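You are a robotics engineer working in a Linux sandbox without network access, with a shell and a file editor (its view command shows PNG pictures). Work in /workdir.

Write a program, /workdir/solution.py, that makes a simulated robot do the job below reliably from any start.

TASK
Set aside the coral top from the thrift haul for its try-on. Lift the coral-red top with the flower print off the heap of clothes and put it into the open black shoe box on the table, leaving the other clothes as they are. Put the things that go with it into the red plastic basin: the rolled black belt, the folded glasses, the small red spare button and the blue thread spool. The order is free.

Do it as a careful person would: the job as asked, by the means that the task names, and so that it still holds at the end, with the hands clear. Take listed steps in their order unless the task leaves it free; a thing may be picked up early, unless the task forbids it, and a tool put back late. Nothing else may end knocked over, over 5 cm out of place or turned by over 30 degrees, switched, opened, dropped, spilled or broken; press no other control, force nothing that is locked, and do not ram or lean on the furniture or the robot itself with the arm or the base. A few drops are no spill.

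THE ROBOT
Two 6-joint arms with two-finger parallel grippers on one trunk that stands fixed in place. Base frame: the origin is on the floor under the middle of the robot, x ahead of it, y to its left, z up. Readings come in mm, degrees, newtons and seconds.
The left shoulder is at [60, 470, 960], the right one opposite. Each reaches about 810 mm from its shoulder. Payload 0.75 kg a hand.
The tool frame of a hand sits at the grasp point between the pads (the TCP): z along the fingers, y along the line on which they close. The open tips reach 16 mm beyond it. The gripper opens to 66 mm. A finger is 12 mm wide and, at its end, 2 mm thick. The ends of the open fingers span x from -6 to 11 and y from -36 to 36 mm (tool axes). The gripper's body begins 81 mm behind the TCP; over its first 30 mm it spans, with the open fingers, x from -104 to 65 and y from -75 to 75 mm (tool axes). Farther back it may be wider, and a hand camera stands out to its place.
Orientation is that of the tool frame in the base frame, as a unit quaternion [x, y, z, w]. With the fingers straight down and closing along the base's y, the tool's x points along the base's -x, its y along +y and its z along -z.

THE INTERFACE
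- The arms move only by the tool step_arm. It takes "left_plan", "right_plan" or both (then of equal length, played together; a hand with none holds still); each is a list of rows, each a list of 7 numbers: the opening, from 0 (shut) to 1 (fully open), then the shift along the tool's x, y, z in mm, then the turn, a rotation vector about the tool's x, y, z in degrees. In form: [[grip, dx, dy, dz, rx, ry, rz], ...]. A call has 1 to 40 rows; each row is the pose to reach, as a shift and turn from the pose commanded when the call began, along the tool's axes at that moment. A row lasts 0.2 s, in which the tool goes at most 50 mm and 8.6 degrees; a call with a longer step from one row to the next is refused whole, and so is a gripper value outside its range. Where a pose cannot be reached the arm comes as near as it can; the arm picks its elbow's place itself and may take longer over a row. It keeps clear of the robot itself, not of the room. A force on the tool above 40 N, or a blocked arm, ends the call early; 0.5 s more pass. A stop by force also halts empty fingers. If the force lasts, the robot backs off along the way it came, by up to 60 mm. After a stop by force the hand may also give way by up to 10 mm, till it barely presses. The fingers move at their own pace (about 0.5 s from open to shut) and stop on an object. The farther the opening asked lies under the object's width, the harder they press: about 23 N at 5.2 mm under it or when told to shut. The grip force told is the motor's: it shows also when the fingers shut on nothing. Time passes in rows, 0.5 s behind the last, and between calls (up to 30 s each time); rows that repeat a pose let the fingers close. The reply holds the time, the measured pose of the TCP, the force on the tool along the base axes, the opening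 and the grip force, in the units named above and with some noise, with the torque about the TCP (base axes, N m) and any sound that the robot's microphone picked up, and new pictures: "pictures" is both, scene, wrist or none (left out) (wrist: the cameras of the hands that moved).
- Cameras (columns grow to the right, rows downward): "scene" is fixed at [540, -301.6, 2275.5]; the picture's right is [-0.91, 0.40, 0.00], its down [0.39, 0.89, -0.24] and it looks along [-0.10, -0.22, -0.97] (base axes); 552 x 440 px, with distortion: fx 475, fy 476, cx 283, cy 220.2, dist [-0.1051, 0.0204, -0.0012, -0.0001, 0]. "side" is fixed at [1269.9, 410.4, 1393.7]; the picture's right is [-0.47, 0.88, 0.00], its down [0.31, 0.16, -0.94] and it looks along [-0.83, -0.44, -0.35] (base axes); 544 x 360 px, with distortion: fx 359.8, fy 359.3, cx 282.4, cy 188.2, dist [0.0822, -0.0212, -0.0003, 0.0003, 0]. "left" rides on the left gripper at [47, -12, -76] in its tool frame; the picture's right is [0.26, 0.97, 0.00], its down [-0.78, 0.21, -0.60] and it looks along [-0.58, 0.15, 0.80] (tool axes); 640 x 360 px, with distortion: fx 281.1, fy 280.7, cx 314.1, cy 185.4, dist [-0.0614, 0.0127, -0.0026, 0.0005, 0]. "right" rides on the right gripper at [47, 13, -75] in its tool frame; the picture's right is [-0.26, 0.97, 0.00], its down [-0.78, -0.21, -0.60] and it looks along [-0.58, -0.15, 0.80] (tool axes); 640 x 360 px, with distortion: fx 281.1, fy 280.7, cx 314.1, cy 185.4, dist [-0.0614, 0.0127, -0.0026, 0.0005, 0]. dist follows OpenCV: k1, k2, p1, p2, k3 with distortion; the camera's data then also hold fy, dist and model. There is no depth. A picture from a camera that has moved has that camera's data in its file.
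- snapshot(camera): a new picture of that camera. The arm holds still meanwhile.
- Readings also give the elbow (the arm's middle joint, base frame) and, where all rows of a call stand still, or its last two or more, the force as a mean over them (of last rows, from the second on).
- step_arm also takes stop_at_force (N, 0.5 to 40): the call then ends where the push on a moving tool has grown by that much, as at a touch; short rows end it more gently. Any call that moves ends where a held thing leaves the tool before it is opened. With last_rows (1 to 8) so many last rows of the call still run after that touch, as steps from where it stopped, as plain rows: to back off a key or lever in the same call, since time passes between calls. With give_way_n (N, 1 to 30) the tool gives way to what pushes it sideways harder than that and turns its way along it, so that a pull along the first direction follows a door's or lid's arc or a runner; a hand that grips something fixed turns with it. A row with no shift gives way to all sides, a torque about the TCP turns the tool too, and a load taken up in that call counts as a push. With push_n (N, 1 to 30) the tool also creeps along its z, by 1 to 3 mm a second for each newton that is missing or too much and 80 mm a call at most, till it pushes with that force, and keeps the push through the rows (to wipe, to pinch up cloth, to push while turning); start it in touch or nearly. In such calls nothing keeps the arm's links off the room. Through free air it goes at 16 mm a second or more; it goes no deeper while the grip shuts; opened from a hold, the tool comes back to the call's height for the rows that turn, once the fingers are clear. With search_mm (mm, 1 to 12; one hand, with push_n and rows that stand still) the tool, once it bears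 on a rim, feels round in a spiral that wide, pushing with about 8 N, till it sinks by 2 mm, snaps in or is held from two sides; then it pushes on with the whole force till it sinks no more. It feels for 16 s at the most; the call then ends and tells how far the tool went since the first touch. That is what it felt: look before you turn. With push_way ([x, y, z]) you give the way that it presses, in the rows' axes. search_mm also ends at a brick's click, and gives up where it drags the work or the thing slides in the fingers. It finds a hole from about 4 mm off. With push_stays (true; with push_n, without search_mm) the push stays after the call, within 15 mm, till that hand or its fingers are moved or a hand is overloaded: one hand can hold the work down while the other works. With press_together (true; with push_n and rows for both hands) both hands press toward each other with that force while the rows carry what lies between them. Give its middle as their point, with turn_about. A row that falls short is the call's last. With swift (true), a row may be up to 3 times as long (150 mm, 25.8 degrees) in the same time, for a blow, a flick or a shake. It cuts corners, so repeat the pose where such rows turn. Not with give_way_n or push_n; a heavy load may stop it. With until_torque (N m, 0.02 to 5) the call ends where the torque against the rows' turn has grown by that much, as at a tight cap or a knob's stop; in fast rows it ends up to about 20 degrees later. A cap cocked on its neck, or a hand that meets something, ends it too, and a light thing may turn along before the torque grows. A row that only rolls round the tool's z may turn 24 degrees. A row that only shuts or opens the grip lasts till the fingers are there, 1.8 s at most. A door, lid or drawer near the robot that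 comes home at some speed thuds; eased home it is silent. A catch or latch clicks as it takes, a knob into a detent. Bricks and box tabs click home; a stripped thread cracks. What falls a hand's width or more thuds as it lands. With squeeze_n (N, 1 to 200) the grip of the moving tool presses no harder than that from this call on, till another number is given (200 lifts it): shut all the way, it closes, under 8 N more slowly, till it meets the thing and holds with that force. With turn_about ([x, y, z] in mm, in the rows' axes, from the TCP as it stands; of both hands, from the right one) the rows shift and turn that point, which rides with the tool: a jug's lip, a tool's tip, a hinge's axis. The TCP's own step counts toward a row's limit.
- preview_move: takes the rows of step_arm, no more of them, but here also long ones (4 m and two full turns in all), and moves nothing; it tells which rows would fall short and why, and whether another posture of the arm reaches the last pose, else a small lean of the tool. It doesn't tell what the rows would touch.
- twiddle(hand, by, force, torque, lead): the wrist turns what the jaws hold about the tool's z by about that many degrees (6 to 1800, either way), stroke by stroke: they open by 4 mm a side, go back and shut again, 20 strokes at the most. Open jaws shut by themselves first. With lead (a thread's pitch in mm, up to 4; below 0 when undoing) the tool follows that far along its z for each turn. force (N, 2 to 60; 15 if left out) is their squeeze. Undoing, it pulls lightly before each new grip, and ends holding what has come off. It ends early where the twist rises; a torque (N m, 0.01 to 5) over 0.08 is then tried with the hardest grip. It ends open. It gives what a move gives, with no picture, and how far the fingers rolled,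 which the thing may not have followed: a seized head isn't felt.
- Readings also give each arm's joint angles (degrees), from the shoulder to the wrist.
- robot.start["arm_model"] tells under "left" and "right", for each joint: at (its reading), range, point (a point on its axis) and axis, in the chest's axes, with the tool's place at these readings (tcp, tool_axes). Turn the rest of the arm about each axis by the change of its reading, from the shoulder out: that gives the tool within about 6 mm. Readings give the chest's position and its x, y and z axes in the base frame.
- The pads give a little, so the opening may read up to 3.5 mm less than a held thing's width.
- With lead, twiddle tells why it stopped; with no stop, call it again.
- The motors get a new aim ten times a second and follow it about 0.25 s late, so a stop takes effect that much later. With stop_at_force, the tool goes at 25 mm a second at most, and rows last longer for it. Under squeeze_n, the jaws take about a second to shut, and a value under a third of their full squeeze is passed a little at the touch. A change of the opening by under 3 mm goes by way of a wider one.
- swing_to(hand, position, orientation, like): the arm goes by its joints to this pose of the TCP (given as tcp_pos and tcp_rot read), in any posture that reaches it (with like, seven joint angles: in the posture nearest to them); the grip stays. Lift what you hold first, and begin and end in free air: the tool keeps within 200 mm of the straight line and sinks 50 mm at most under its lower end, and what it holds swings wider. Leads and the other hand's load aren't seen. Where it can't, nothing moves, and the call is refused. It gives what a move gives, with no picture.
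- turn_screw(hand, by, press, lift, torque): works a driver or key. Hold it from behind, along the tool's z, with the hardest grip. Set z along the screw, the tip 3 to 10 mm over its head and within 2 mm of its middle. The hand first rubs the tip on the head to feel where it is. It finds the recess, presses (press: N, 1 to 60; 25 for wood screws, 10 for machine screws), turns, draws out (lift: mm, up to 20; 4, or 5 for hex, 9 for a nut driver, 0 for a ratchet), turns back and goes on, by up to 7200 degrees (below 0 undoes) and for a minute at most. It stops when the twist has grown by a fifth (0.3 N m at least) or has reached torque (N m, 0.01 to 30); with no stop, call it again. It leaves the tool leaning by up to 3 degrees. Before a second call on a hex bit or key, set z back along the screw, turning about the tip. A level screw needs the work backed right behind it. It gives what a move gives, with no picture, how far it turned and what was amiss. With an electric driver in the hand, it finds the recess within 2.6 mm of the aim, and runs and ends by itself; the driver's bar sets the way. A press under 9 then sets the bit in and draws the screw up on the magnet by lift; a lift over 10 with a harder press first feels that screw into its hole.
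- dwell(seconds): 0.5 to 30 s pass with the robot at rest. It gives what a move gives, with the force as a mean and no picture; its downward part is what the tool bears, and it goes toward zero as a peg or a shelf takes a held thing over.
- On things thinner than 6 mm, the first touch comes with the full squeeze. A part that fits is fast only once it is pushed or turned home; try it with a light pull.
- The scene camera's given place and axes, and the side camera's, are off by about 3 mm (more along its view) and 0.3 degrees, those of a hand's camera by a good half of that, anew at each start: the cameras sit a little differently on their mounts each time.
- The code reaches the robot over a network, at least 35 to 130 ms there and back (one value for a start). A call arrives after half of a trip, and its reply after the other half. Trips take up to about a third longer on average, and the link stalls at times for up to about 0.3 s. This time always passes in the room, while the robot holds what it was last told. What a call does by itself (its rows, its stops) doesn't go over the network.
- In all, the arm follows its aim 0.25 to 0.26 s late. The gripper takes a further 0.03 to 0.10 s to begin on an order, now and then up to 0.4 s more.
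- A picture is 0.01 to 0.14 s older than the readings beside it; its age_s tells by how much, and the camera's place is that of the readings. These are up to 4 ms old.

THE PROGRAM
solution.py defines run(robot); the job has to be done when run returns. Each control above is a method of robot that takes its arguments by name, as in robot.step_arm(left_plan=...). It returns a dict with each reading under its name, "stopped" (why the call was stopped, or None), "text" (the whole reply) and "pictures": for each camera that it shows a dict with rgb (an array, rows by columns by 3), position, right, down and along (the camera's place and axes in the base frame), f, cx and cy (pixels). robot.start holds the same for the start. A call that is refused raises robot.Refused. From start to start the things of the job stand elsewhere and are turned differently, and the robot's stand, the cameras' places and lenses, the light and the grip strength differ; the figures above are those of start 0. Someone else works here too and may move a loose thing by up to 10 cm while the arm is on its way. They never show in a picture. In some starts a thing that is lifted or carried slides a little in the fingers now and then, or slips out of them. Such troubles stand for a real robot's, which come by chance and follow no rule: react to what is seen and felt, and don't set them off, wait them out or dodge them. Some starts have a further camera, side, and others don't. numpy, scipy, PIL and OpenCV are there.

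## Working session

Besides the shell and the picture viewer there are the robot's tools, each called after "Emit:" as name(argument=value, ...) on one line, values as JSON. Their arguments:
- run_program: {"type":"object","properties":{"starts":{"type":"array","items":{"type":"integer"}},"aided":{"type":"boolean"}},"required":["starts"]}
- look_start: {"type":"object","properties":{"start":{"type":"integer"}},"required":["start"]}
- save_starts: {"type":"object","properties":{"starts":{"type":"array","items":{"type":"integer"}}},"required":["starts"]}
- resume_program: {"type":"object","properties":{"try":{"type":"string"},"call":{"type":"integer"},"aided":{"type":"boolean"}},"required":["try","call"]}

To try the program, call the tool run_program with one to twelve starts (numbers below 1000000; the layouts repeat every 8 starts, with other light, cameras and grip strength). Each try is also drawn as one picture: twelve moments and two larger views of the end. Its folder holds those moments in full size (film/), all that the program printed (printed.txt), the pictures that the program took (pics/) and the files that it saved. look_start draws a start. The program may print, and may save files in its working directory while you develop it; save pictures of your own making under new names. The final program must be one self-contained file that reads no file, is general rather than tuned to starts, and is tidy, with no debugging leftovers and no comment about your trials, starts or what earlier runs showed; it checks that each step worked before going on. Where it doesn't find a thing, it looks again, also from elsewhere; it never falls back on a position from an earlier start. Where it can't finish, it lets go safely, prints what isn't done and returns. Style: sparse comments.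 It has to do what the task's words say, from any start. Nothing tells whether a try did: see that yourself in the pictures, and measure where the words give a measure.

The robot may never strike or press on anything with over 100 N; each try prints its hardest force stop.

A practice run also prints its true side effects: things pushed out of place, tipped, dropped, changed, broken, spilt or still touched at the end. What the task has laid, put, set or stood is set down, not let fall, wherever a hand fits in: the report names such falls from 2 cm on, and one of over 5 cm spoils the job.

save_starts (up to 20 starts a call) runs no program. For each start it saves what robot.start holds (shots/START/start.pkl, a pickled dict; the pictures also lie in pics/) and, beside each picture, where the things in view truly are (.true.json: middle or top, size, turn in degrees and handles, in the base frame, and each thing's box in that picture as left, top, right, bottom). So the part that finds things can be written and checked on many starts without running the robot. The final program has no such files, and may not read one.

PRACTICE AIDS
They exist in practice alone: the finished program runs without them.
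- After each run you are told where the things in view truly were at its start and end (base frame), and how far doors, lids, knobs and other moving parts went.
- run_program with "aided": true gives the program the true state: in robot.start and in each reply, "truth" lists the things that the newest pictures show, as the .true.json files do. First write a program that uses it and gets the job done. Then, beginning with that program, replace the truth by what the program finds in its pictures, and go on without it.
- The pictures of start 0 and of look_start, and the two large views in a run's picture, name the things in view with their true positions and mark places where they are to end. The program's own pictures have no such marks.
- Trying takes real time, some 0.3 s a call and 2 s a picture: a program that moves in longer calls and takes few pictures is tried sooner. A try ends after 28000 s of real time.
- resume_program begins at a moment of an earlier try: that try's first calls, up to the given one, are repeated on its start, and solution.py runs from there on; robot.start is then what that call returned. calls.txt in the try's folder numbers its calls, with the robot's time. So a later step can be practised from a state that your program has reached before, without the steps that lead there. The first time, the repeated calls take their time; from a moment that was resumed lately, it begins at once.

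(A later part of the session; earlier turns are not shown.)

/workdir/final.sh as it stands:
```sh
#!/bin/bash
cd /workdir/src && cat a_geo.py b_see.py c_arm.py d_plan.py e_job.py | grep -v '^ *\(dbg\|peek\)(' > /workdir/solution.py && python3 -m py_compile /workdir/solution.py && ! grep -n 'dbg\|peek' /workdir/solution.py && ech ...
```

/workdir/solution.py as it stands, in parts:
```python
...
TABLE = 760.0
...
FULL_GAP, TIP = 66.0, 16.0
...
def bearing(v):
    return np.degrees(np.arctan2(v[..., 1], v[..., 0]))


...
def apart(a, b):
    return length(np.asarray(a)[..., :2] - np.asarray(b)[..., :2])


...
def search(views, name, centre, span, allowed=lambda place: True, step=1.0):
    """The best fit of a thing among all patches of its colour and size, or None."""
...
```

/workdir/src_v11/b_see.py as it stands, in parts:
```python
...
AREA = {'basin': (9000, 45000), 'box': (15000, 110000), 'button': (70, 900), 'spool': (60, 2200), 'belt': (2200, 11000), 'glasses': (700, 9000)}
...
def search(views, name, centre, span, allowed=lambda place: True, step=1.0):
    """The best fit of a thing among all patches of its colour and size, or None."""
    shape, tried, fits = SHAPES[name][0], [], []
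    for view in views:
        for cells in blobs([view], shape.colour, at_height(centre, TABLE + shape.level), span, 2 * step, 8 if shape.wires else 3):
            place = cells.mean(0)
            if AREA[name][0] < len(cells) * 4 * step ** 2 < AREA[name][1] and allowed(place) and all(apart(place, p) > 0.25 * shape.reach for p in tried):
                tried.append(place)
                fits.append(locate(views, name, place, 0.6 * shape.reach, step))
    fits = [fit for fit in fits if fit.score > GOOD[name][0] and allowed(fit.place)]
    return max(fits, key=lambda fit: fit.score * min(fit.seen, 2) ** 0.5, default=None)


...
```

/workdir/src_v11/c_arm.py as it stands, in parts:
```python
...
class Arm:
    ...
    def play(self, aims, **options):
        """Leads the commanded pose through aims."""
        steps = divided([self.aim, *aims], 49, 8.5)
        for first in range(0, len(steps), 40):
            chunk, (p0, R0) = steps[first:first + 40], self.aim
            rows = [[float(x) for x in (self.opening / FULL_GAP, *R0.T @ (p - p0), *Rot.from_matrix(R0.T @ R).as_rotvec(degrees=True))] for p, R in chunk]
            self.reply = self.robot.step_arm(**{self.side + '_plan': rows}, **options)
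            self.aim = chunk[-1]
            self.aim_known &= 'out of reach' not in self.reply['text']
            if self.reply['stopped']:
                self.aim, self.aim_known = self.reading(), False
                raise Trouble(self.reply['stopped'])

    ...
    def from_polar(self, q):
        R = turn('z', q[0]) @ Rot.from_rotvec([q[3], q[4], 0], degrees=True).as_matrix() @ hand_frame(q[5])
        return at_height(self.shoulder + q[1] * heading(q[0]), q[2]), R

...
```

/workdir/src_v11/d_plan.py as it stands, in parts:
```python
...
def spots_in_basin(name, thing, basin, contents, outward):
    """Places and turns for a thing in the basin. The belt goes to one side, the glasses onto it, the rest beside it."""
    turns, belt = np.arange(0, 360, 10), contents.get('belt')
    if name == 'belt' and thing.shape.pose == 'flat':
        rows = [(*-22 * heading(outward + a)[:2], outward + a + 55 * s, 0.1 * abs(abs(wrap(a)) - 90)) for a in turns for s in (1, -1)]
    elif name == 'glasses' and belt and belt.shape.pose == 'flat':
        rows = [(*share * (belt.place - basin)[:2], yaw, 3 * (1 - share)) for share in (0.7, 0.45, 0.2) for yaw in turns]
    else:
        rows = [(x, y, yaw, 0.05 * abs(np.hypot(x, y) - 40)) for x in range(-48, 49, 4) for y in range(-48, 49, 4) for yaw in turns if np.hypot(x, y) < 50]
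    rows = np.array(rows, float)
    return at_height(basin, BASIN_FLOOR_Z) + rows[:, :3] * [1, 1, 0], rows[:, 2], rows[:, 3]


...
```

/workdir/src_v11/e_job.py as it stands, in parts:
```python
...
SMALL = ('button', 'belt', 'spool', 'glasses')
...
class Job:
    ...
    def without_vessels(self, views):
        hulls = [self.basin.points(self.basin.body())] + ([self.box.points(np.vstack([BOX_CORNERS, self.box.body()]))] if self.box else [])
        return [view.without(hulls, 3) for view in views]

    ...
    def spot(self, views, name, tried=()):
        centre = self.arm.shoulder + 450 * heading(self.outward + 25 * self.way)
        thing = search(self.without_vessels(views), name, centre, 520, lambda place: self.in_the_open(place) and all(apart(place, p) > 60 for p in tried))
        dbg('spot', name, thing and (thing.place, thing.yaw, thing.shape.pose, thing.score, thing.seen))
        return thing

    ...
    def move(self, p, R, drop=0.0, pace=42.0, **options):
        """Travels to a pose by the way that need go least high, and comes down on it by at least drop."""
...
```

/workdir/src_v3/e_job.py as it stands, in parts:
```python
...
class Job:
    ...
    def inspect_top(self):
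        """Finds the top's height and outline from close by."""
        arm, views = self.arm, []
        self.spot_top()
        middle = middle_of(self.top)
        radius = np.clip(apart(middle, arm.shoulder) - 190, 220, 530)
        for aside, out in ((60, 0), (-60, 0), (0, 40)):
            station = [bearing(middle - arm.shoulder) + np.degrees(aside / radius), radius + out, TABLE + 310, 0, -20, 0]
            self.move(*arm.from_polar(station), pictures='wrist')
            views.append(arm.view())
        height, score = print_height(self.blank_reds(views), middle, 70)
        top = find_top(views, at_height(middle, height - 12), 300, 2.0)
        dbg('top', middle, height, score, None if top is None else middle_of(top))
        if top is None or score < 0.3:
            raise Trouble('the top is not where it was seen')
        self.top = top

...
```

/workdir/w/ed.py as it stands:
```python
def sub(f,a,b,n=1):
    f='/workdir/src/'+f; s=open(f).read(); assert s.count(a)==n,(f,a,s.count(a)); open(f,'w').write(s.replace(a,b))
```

```bash
cd /workdir && sed -n 1110,1505p solution.py
```

```text
        fit = locate(self.views_of(near, 230, [(190, 60), (190, -60)]) + [self.scene()], 'basin', near, 130)
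        if fit.score < GOOD['basin'][0]:
            raise Trouble('the basin is no longer to be seen')
        shift = fit.place - self.basin.place
        if length(shift) > 4:
            self.contents = {name: replace(thing, place=thing.place + shift) for name, thing in self.contents.items()}
            self.basin = fit
        return True

    # -- moving among things

    def ground(self, without=None):
        ground = Ground(self.arm.shoulder)
        ground.add_basin(self.basin.place)
        if self.box:
            ground.add_box(self.box)
        if self.heap is not None and without != 'top':
            ground.add(at_height(self.heap, 0) + ring(230, TABLE + 125))
        if self.fruit is not None:
            ground.add(self.fruit + 60 * UP)
            ground.add(at_height(self.fruit.mean(0), 0) + ring(152, TABLE + 122))
        for name, thing in [*self.lying.items(), *self.contents.items()]:
            if thing and name != without:
                ground.add_thing(name, thing)
        return ground

    def outline(self):
        points = hand_points(self.arm.opening if self.load is None else self.arm.gap)
        return points if self.load is None else np.vstack([points, self.load])

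    def move(self, p, R, drop=0.0, pace=42.0, **options):
        """Travels to a pose by the way that need go least high, and comes down on it by at least drop."""
        arm, ground = self.arm, self.ground()
        if not arm.aim_known:
            arm.regain_aim()
        start, end = arm.polar(*arm.pose()), arm.polar(p, R)
        first, last, ways = start.copy(), end.copy(), []
        first[2] = last[2] = TABLE + 140
        for detour, between in ((0, []), (8, [np.r_[first[0], last[1:]]]), (8, [np.r_[last[0], first[1:]]])):
            way = [first, *between, last]
            poses = [arm.from_polar(first)] + [pose for a, b in zip(way, way[1:]) for pose in arm.leg(a, b, 15)]
            over = first[2] + ground.rise(carried(*map(np.array, zip(*poses)), self.outline()), 18).max() + SAG + 6
            ways.append((max(over, end[2] + drop) + detour, detour, way))
        cost, detour, way = min(ways, key=lambda way: way[0])
        way = np.array(way)
        way[:, 2] = cost - detour
        way[0, 2] = max(way[0, 2], start[2])
        arm.travel([*way, end], pace, **options)

    def carry(self, p, R):
        """Takes a load to a pose, and keeps it low until it has to climb over something."""
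        arm, ground = self.arm, self.ground()
        if not arm.aim_known:
            arm.regain_aim()
        start, end, ways = arm.polar(*arm.pose()), arm.polar(p, R), []
        for way in ([start, end], [start, np.r_[start[0], end[1:]], end], [start, np.r_[end[0], start[1:]], end]):
            stations = np.vstack([np.linspace(a, b, len(arm.leg(a, b, 15)) + 1) for a, b in zip(way, way[1:])])
            points = carried(*map(np.array, zip(*map(arm.from_polar, stations))), self.outline())
            rise = np.r_[ground.rise(points[:-3], 18), ground.rise(points[-3:], 10)]
            stations[:, 2] = arch(np.r_[start[2], stations[:, 2] + rise + SAG + 6, end[2]])[1:-1]
            ways.append(stations)
        stations = min(ways, key=lambda stations: np.square(stations[:, 2] - TABLE).sum())
        arm.lead([arm.within_reach(q) for q in (stations[0], *stations, stations[-1], end)], 30)

    def lower(self, p, R, step=12.0):
        """Goes straight down to a pose in short steps. Returns how far above it the hand was held up."""
        arm, balks = self.arm, 0
        while (height := arm.pose()[0][2] - p[2]) > 2 and balks < 2:
            down = min(height / np.ceil(height / step), 6 if balks else step)
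            arm.lead([(p + (height - down) * UP, R)], 7)
            balks = balks + 1 if p[2] + height - arm.pose()[0][2] < 0.4 * down else 0
            balks += 2 * (arm.upward_force > 15)
        return height if height > 2 else 0.0

    def check_hold(self, least=SHUT, most=FULL_GAP):
        if not least < self.arm.gap < most:
            raise Trouble('it is not in the fingers')

    def recover(self, name):
        """After a mishap: notes what has left the fingers, frees them, and rises."""
        arm = self.arm
        if self.held and (arm.gap < SHUT or 'left the tool' in arm.reply['text']):
            place = arm.pose()[0]
            if name in SMALL and apart(place, self.basin.place) < BASIN_RIM - 15:
                self.contents[name], self.lying[name] = replace(self.held[0], place=at_height(place, BASIN_FLOOR_Z)), None
            elif name in SMALL:
                self.lying[name] = replace(self.held[0], place=at_height(place, TABLE))
            self.held = self.load = None
        if not self.held and arm.opening < arm.gap + 3:
            arm.grip(max(arm.gap + 14, 30))
        if not arm.aim_known:
            arm.regain_aim()
        arm.rise(max(TABLE + (130 if name in SMALL else 220) - arm.pose()[0][2], 10))

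    def attempt(self, step, name):
        try:
            return step(name)
        except self.troubles as trouble:
            print(f'{name}: {trouble}')
        for _ in range(3):
            with suppress(*self.troubles):
                return self.recover(name)

    # -- the small things

    def release_for(self, name, thing, grips):
        spots = spots_in_basin(name, thing, self.basin.place, self.contents, self.outward)
        cost, i, release = best_release(self.arm, self.ground(without=name), thing, grips, spots)
        if not np.isfinite(cost) or release.place[2] > BASIN_RIM_Z - 10:
            raise Trouble('there is no way to set it down in the basin')
        return grips[[i]], release

    def choose_grip(self, name, thing):
        """The best grip; and if it is a weak one, the shift that frees the thing for a firm one, or None."""
        arm, ground = self.arm, self.ground(without=name)
        grips = clear_ones(arm, ground, thing, grips_for(name, thing))
        if not grips.firm[:1].any():
            weak = clear_ones(arm, ground, thing, fingertips())[:24:4] if name == 'button' else grips[:1]
            for i in range(len(weak.p)):
                if (shift := way_out(arm, ground, name, thing, weak[i])) is not None:
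                    return weak[[i]], shift
        if not len(grips.p):
            raise Trouble('the hand has no way to it')
        if name == 'button' or not grips.firm[0]:
            return grips[:1], None
        grips = grips[grips.firm]
        leans = grips.R[:, 2, 0].round(2)
        few = np.concatenate([np.flatnonzero(leans == lean)[:24] for lean in np.unique(leans)])
        return self.release_for(name, thing, grips[few])[0], None

    def pick(self, name):
        arm = self.arm
        arm.opening = FULL_GAP
        thing, views = self.inspect(name)
        grip, shift = self.choose_grip(name, thing)
        p, R = grip[0].on(thing.place, thing.yaw)
        arm.opening = grip.opening
        self.move(at_height(p, TABLE + thing.body()[:, 2].max() + TIP + 30), R, drop=40, pictures='wrist')
        last = self.without_vessels([arm.view()])
        self.confirm(thing, last, 24)
        thing = replace(thing, place=slide(views + last, thing.shape, thing.place, 6, [thing.yaw], 1.0).place)
        p, R = grip[0].on(thing.place, thing.yaw)
        if not grip.width:
            self.lower(p + 6 * UP, R)
            if self.touch_down(p):
                raise Trouble('the fingers met something beside it')
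            return self.drag(name, thing, grip, shift)
        if name == 'button':
            self.feel_for(p, R, grip)
        elif self.lower(p, R) > (11 if name == 'belt' else 7):
            raise Trouble('the fingers came down on it')
        else:
            self.confirm(thing, self.without_vessels([arm.look()]), 8)
        miss = arm.pose()[0] - p
        arm.grip(0, squeeze_n=SQUEEZE[name])
        if shift is not None:
            self.check_hold()
            return self.drag(name, thing, grip, shift)
        self.check_hold(0.55 * grip.width, min(1.2 * grip.width + 2, grip.opening - 4))
        grip.p[0] += (miss - R[:, 1] * (miss @ R[:, 1])) @ turn('z', thing.yaw)
        if name == 'belt' and thing.shape.pose == 'flat':
            grip.p[0, :2] *= (BELT_OUTER - arm.gap / 2) / length(grip.p[0, :2])
        self.held, self.load, self.lying[name] = (thing, grip), (thing.body() - grip.p[0]) @ grip.R[0], None
        arm.rise(45)
        self.check_hold()

    def feel_for(self, p, R, grip):
        """Closes on a flat thing to just under its width, and does so again from lower down if the fingers miss its edge."""
        arm, held_up = self.arm, self.lower(p + 6 * UP, R)
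        for _ in range(2):
            if held_up or self.touch_down(p):
                raise Trouble('the fingers met something beside it')
            arm.opening = grip.width - 0.7
            with suppress(Trouble):
                arm.play([arm.aim], squeeze_n=200)
                if arm.gap > grip.width - 0.5:
                    return
            arm.grip(grip.opening)
        raise Trouble('the fingers do not feel it')

    def touch_down(self, p):
        """Lowers the fingertips until they just meet something. Tells whether that was sooner than expected."""
        arm, gap, lags = self.arm, self.arm.gap, []
        for _ in range(8):
            lags.append(arm.reading()[0][2] - arm.aim[0][2])
            height, held_up = arm.pose()[0][2] - p[2], lags[-1] - min(lags)
            if held_up > (2.2 if height < 0.8 else 4 if height < 5 else 6) or (height < 5 and abs(arm.gap - gap) > 0.35):
                break
            arm.play([(arm.aim[0] - 2.5 * UP, arm.aim[1])] * 2)
        return height > 7

    def drag(self, name, thing, grip, shift):
        """Draws a thing away from what keeps the hand from a firm grip: the button by pressing on it, others in the fingers."""
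        arm, (p, R) = self.arm, self.arm.pose()
        arm.lead([(p + step, R) for step in ([-14 * UP, shift - 14 * UP] if name == 'button' else [shift + UP])], 6)
        self.lower(p + shift + UP, R)
        arm.grip(grip.opening)
        self.lying[name] = replace(thing, place=thing.place + shift)
        arm.rise(60, 10)

    def leave_belt(self, belt):
        """Draws the finger out of the belt's hole. If the belt clings to it, it is set down again and pushed off."""
        arm, (p, R) = self.arm, self.arm.pose()
        for _ in range(4):
            arm.rise(24, 8, pictures='wrist')
            stayed, came_along = (score_above(arm.view(), belt, rise) for rise in (0, arm.pose()[0][2] - p[2]))
            if stayed > came_along:
                break
            self.lower(p, R)
            arm.grip(arm.opening + 4)

    def set_down(self, name):
        arm, (thing, grips) = self.arm, self.held
        grips = grips.tipped(np.arange(-40, 41, 5)) if name == 'button' else grips
        for look in (True, True, False):
            grip, release = self.release_for(name, thing, grips)
            p, R = grip[0].on(release.place, release.yaw)
            self.carry(p + (BASIN_RIM_Z + SAG + 8 - release.place[2]) * UP, R)
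            self.check_hold()
            if not (look and self.follow_vessels([arm.look(self.load)])):
                break
        arm.lead([(p + max(BASIN_FLOOR_Z + 66 - release.place[2], 24) * UP, R)])
        self.check_hold()
        short = self.lower(p, R)
        self.held = self.load = None
        self.contents[name] = replace(release, place=at_height(release.place + arm.pose()[0] - p, BASIN_FLOOR_Z + short))
        arm.grip(max(grip.parting, arm.gap + 8))
        if name == 'belt' and thing.shape.pose == 'flat':
            self.leave_belt(self.contents[name])
        arm.rise(75, 10)

    def put_back(self, name):
        thing, grip = self.held
        p, R = grip[0].on(thing.place, thing.yaw)
        with suppress(*self.troubles):
            self.move(p + 50 * UP, R)
            self.lower(p, R)
        self.held, self.load, self.lying[name] = None, None, thing
        self.arm.grip(grip.opening)
        self.arm.rise(75, 10)

    def check_table(self, _):
        """Looks over the table once more: what still lies there is not in the basin."""
        views = self.look_over([(angle, 380, 270) for angle in (0, 15, 30, 45)])
        self.lying = {name: self.spot(views, name) for name in SMALL}
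        for name in list(self.contents):
            with suppress(Trouble):
                self.inspect(name, hunts=0)
                del self.contents[name]

    def fill_basin(self):
        """Brings each small thing over; one that is hard to get is tried again when the others are out of its way."""
        for _ in range(3):
            for name in np.repeat(SMALL, 4).tolist():
                if name not in self.contents:
                    self.attempt(self.pick, name)
                for step in (self.set_down, self.set_down, self.set_down, self.put_back):
                    if self.held:
                        self.attempt(step, name)
            self.attempt(self.check_table, 'table')
            if len(self.contents) == len(SMALL):
                break

    # -- the top

    def inspect_top(self):
        """Finds the top's height and outline from close by."""
        arm, views = self.arm, []
        middle = middle_of(self.top)
        radius = np.clip(apart(middle, arm.shoulder) - 190, 220, 530)
        for aside, out in ((60, 0), (-60, 0), (0, 40)):
            self.move(*arm.from_polar([bearing(middle - arm.shoulder) + np.degrees(aside / radius), radius + out, TABLE + 310, 0, -20, 0]), pictures='wrist')
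            views += self.without_reds([arm.view()])
        height, score = print_height(views, middle, 70)
        top = find_top(views, at_height(middle, height - 12), 300, 2.0)
        if top is None or score < 0.3:
            raise Trouble('it is not where it was seen')
        self.top = top

    def take_top(self, name):
        arm = self.arm
        arm.opening = FULL_GAP
        self.inspect_top()
        p, R, inward = grip_on_top(arm, self.ground(without=name), self.top, self.box, self.tried)
        self.move(p - 115 * R[:, 2], R, pictures='wrist')
        near = find_top(self.without_reds([arm.view()]), at_height(p, self.top[0, 2]), 220, 1.5, 2000)
        edge = np.zeros((0, 3)) if near is None else along_outline(near, 2) - p
        shift = min(edge[abs(edge @ np.cross(UP, inward)) < 35] @ inward + TOP_BITE, default=np.inf)
        self.tried.append(p)
        if abs(shift) > 28:
            raise Trouble('its edge is not where it was seen')
        p = p + shift * inward
        arm.lead([(p + 62 * UP, R)])
        arm.lead([(p + 35 * UP, R), (p, R)], 12)
        arm.grip(0, squeeze_n=200)
        self.check_hold()
        self.held = (p, R, np.sign(inward @ R[:, 1]))
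        over = arm.polar(at_height(0.7 * middle_of(self.top) + 0.3 * self.box.place, BOX_RIM_Z + self.hang()), R)
        over[1] = min(over[1], 560)
        arm.travel([arm.leaning(arm.polar(*arm.pose()) + [0, 0, 130, 0, 0, 0]), arm.leaning(over)], 35)
        self.check_hold()

    def hang(self):
        """How far the top may hang below the hand: held by its outer layer alone, it opens out."""
        return 310 if self.arm.gap > TOP_LAYERS else 420

    def along_box(self, yaw):
        """An upright hand, turned by yaw or half a turn more against the box, whichever is nearer."""
        spin = self.arm.polar(*self.arm.pose())[5]
        return min((hand_frame(self.box.yaw + yaw + flip) for flip in (0, 180)), key=lambda R: abs(self.arm.polar(self.box.place, R)[5] - spin))

    def lay_top(self, _):
        """Lets the top's lower end down by one long wall of the box, and lays the rest over toward the other."""
        arm = self.arm
        self.follow_box([self.scene()])
        here, R = arm.polar(*arm.pose()), self.along_box(0)
        high, touching, low = (arm.leaning(arm.polar(at_height(self.box.place + offset * self.held[2] * R[:, 1], z), R))
                               for offset, z in ((-10, BOX_RIM_Z + self.hang()), (15, BOX_FLOOR_Z + self.hang() - 50), (-18, BOX_FLOOR_Z + 65)))
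        arm.travel([arm.leaning(np.r_[here[:2], high[2], here[3:]])] * int(here[2] < high[2] - 30) + [high], 30)
        self.check_hold()
        arm.travel([touching, low], 25)
        self.held = None
        arm.grip(45)
        arm.rise(130, 25)

    def put_top_back(self, _):
        p, R, _ = self.held
        with suppress(*self.troubles):
            self.arm.travel([self.arm.leaning(self.arm.polar(p + height * UP, R)) for height in (self.hang(), 20)], 25)
        self.held = None
        self.arm.grip(FULL_GAP)
        self.arm.rise(130, 25)

    def tuck_in(self, _):
        """Pinches the top inside the rim that a flap of it lies over, and draws it up and over to the box's other side."""
        arm, R = self.arm, self.along_box(90)
        pinch, far = self.box.points(np.array([[1, 1, 0], [-0.7, -0.4, 0]]) * self.flap) + [[0, 0, 58], [0, 0, 80]]
        arm.opening = FULL_GAP
        self.move(at_height(pinch, BOX_RIM_Z + 70), R)
        arm.lead([(pinch, R)], 12)
        arm.grip(0, squeeze_n=200)
        arm.lead([(at_height(0.7 * pinch + 0.3 * far, BOX_RIM_Z + 20), R), (at_height(far, BOX_RIM_Z + 100), R), (far, R)], 25)
        arm.grip(45)
        arm.rise(130, 25)

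    def check_box(self, _):
        """Looks from the hand and from above whether coral shows inside the box's rim, and nowhere beyond it."""
        self.arm.opening, self.flap = FULL_GAP, None
        views = self.views_of(self.box.place, 330, [(60, 0)])
        self.move(*self.arm.from_polar(self.station(40, 350, 300)))
        views = self.without_reds([*views, self.scene()])
        self.follow_box(views[1:])
        inside, outside = (max(cells, key=len) for cells in zip(*(coral_at(self.box, view) for view in views)))
        if len(inside) < 700:
            self.spot_top(views[1])
        elif len(outside) > 15:
            within = inside[(abs(inside) < BOX_CORNERS[0] - [70, 38, -np.inf]).all(1)]
            self.flap = min(within, key=lambda cell: apart(cell, outside.mean(0)), default=None)
        else:
            self.boxed = True

    def fill_box(self):
        for station in ((45, 330, 270), (80, 260, 300)):
            if not self.box or self.top is None:
                self.spot_large_things(*self.look_over([station]))
                self.spot_large_things(self.scene())
        if not self.box or self.top is None:
            raise Trouble(f"the {'top' if self.box else 'box'} is nowhere to be seen")
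        self.spot_top(self.scene())
        for _ in range(7):
            beyond = length(along_outline(self.top, 10) - self.arm.shoulder).min() - self.arm.span
            if beyond > 0:
                raise Trouble(f'the top lies {beyond:.0f} mm beyond the reach of the arm')
            self.attempt(self.take_top if self.flap is None else self.tuck_in, 'top')
            for step in (self.lay_top, self.lay_top, self.lay_top, self.put_top_back):
                if self.held:
                    self.attempt(step, 'top')
            self.attempt(self.check_box, 'top')
            if self.boxed:
                break

    def report(self):
        undone = [f'the {name} into the basin' for name in SMALL if name not in self.contents] + ['the top into the box'] * (not self.boxed)
        print('Not done: ' + ', '.join(undone) + '.' if undone else 'Done.')


def run(robot):
    job = Job(robot)
    try:
        job.get_bearings()
        job.survey()
        job.fill_basin()
        job.fill_box()
    except job.troubles as trouble:
        print(trouble)
    job.report()
```

```bash
cd /workdir && grep -n -A6 'def spot(self' src/e_job.py; python3 -m pyflakes solution.py 2>&1 | head; awk 'length>150' solution.py | wc -l; cat w/ed.py
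```

```text
122:    def spot(self, views, name, tried=()):
123-        centre = self.arm.shoulder + 450 * heading(self.outward + 25 * self.way)
124-        thing = search(self.without_vessels(views), name, centre, 520, lambda place: self.in_the_open(place) and all(apart(place, p) > 60 for p in tried))
125-        dbg('spot', name, thing and (thing.place, thing.yaw, thing.shape.pose, thing.score, thing.seen))
126-        return thing
127-
128-    def hunt(self, name, tried):
python3.13: No module named pyflakes
5
def sub(f,a,b,n=1):
    f='/workdir/src/'+f; s=open(f).read(); assert s.count(a)==n,(f,a,s.count(a)); open(f,'w').write(s.replace(a,b))
```

```bash
cd /workdir && python3 - <<'E'
import sys; sys.path.insert(0,'w')
from ed import sub
sub('e_job.py', """        thing = search(self.without_vessels(views), name, centre, 520, lambda place: self.in_the_open(place) and all(apart(place, p) > 60 for p in tried))
        dbg('spot', name, thing and (thing.place, thing.yaw, thing.shape.pose, thing.score, thing.seen))
        return thing
""", """        return search(self.without_vessels(views), name, centre, 520,
                      lambda place: self.in_the_open(place) and all(apart(place, p) > 60 for p in tried))
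""")
sub('e_job.py', """        self.lying = {name: self.spot(views, name) for name in SMALL}

    def in_the_open""", """        self.lying = {name: self.spot(views, name) for name in SMALL}

    def in_the_open""")
E
./final.sh
python3 - <<'E'
import ast,re,collections
s=open('/workdir/solution.py').read()
t=ast.parse(s)
names=collections.Counter(re.findall(r'[A-Za-z_][A-Za-z_0-9]*',s))
print([n for n,c in names.items() if c==1 and any(isinstance(x,(ast.FunctionDef,ast.ClassDef)) and x.name==n for x in ast.walk(t))])
# assigned but unused names
for f in ast.walk(t):
    if isinstance(f,ast.FunctionDef):
        st={n.id for n in ast.walk(f) if isinstance(n,ast.Name) and isinstance(n.ctx,ast.Store)}|{a.arg for a in f.args.args}
        ld={n.id for n in ast.walk(f) if isinstance(n,ast.Name) and isinstance(n.ctx,ast.Load)}
        u=st-ld-{'self','_'}
        if u: print(f.name,u)
top={n.id for x in t.body if isinstance(x,ast.Assign) for n in ast.walk(x) if isinstance(n,ast.Name) and isinstance(n.ctx,ast.Store)}
print([n for n in top if names[n]==1])
print([ (i+1,len(l)) for i,l in enumerate(s.split('\n')) if len(l)>150])
E
```

```text
final built
['__getitem__']
red {'step'}
coral {'step'}
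blue {'step'}
black {'step'}
cardboard {'step'}
[]
[(382, 154), (540, 154), (867, 155), (1381, 157)]
```

```bash
cd /workdir && python3 - <<'E'
import sys; sys.path.insert(0,'w')
from ed import sub
sub('b_see.py', """            place = cells.mean(0)
            if AREA[name][0] < len(cells) * 4 * step ** 2 < AREA[name][1] and allowed(place) and all(apart(place, p) > 0.25 * shape.reach for p in tried):
""", """            place, area = cells.mean(0), len(cells) * 4 * step ** 2
            if AREA[name][0] < area < AREA[name][1] and allowed(place) and all(apart(place, p) > 0.25 * shape.reach for p in tried):
""")
sub('c_arm.py', """            rows = [[float(x) for x in (self.opening / FULL_GAP, *R0.T @ (p - p0), *Rot.from_matrix(R0.T @ R).as_rotvec(degrees=True))] for p, R in chunk]
""", """            rows = [[float(x) for x in (self.opening / FULL_GAP, *R0.T @ (p - p0), *Rot.from_matrix(R0.T @ R).as_rotvec(degrees=True))]
                    for p, R in chunk]
""")
sub('d_plan.py', """        rows = [(x, y, yaw, 0.05 * abs(np.hypot(x, y) - 40)) for x in range(-48, 49, 4) for y in range(-48, 49, 4) for yaw in turns if np.hypot(x, y) < 50]
""", """        rows = [(x, y, yaw, 0.05 * abs(np.hypot(x, y) - 40))
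                for x in range(-48, 49, 4) for y in range(-48, 49, 4) for yaw in turns if np.hypot(x, y) < 50]
""")
sub('e_job.py', """            self.move(*arm.from_polar([bearing(middle - arm.shoulder) + np.degrees(aside / radius), radius + out, TABLE + 310, 0, -20, 0]), pictures='wrist')
""", """            station = [bearing(middle - arm.shoulder) + np.degrees(aside / radius), radius + out, TABLE + 310, 0, -20, 0]
            self.move(*arm.from_polar(station), pictures='wrist')
""")
E
./final.sh; grep -n -B1 -A1 '^# -----' solution.py; cp -r src src_v12; cp solution.py solution_v12.py
```

```text
final built
24-
25:# ---------------------------------------------------------------- geometry
26-
--
104-
105:# ---------------------------------------------------------------- seeing
106-
--
431-
432:# ---------------------------------------------------------------- the arm
433-
--
695-
696:# ---------------------------------------------------------------- planning
697-
--
911-
912:# ---------------------------------------------------------------- the job
913-
```

```bash
cd /workdir && for f in c_arm.py e_job.py; do head -c 80 src/$f | cat -A | head -3; done; sed -i '1s/^/\n/' src/c_arm.py src/e_job.py && ./final.sh && grep -n -B3 '^# -----' solution.py && rm -rf src_v12 && cp -r src src_v12 && cp solution.py solution_v12.py
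```

```text
$
# ---------------------------------------------------------------- the arm$
$
$
# ---------------------------------------------------------------- the job$
$
final built
22-    pass
23-
24-
25:# ---------------------------------------------------------------- geometry
--
102-    return p[..., None, :] + points @ np.swapaxes(R, -1, -2)
103-
104-
105:# ---------------------------------------------------------------- seeing
--
430-    return replace(belt, yaw=best.yaw, tail=best.shape.wires)
431-
432-
433:# ---------------------------------------------------------------- the arm
--
694-                    yield GRAIN_STEP * here, GRAIN_STEP * (here + [summit(fit[row], col) - span, summit(fit[:, col], row) - span, 0])
695-
696-
697:# ---------------------------------------------------------------- planning
--
911-    raise Trouble('the hand has no way to it')
912-
913-
914:# ---------------------------------------------------------------- the job
```

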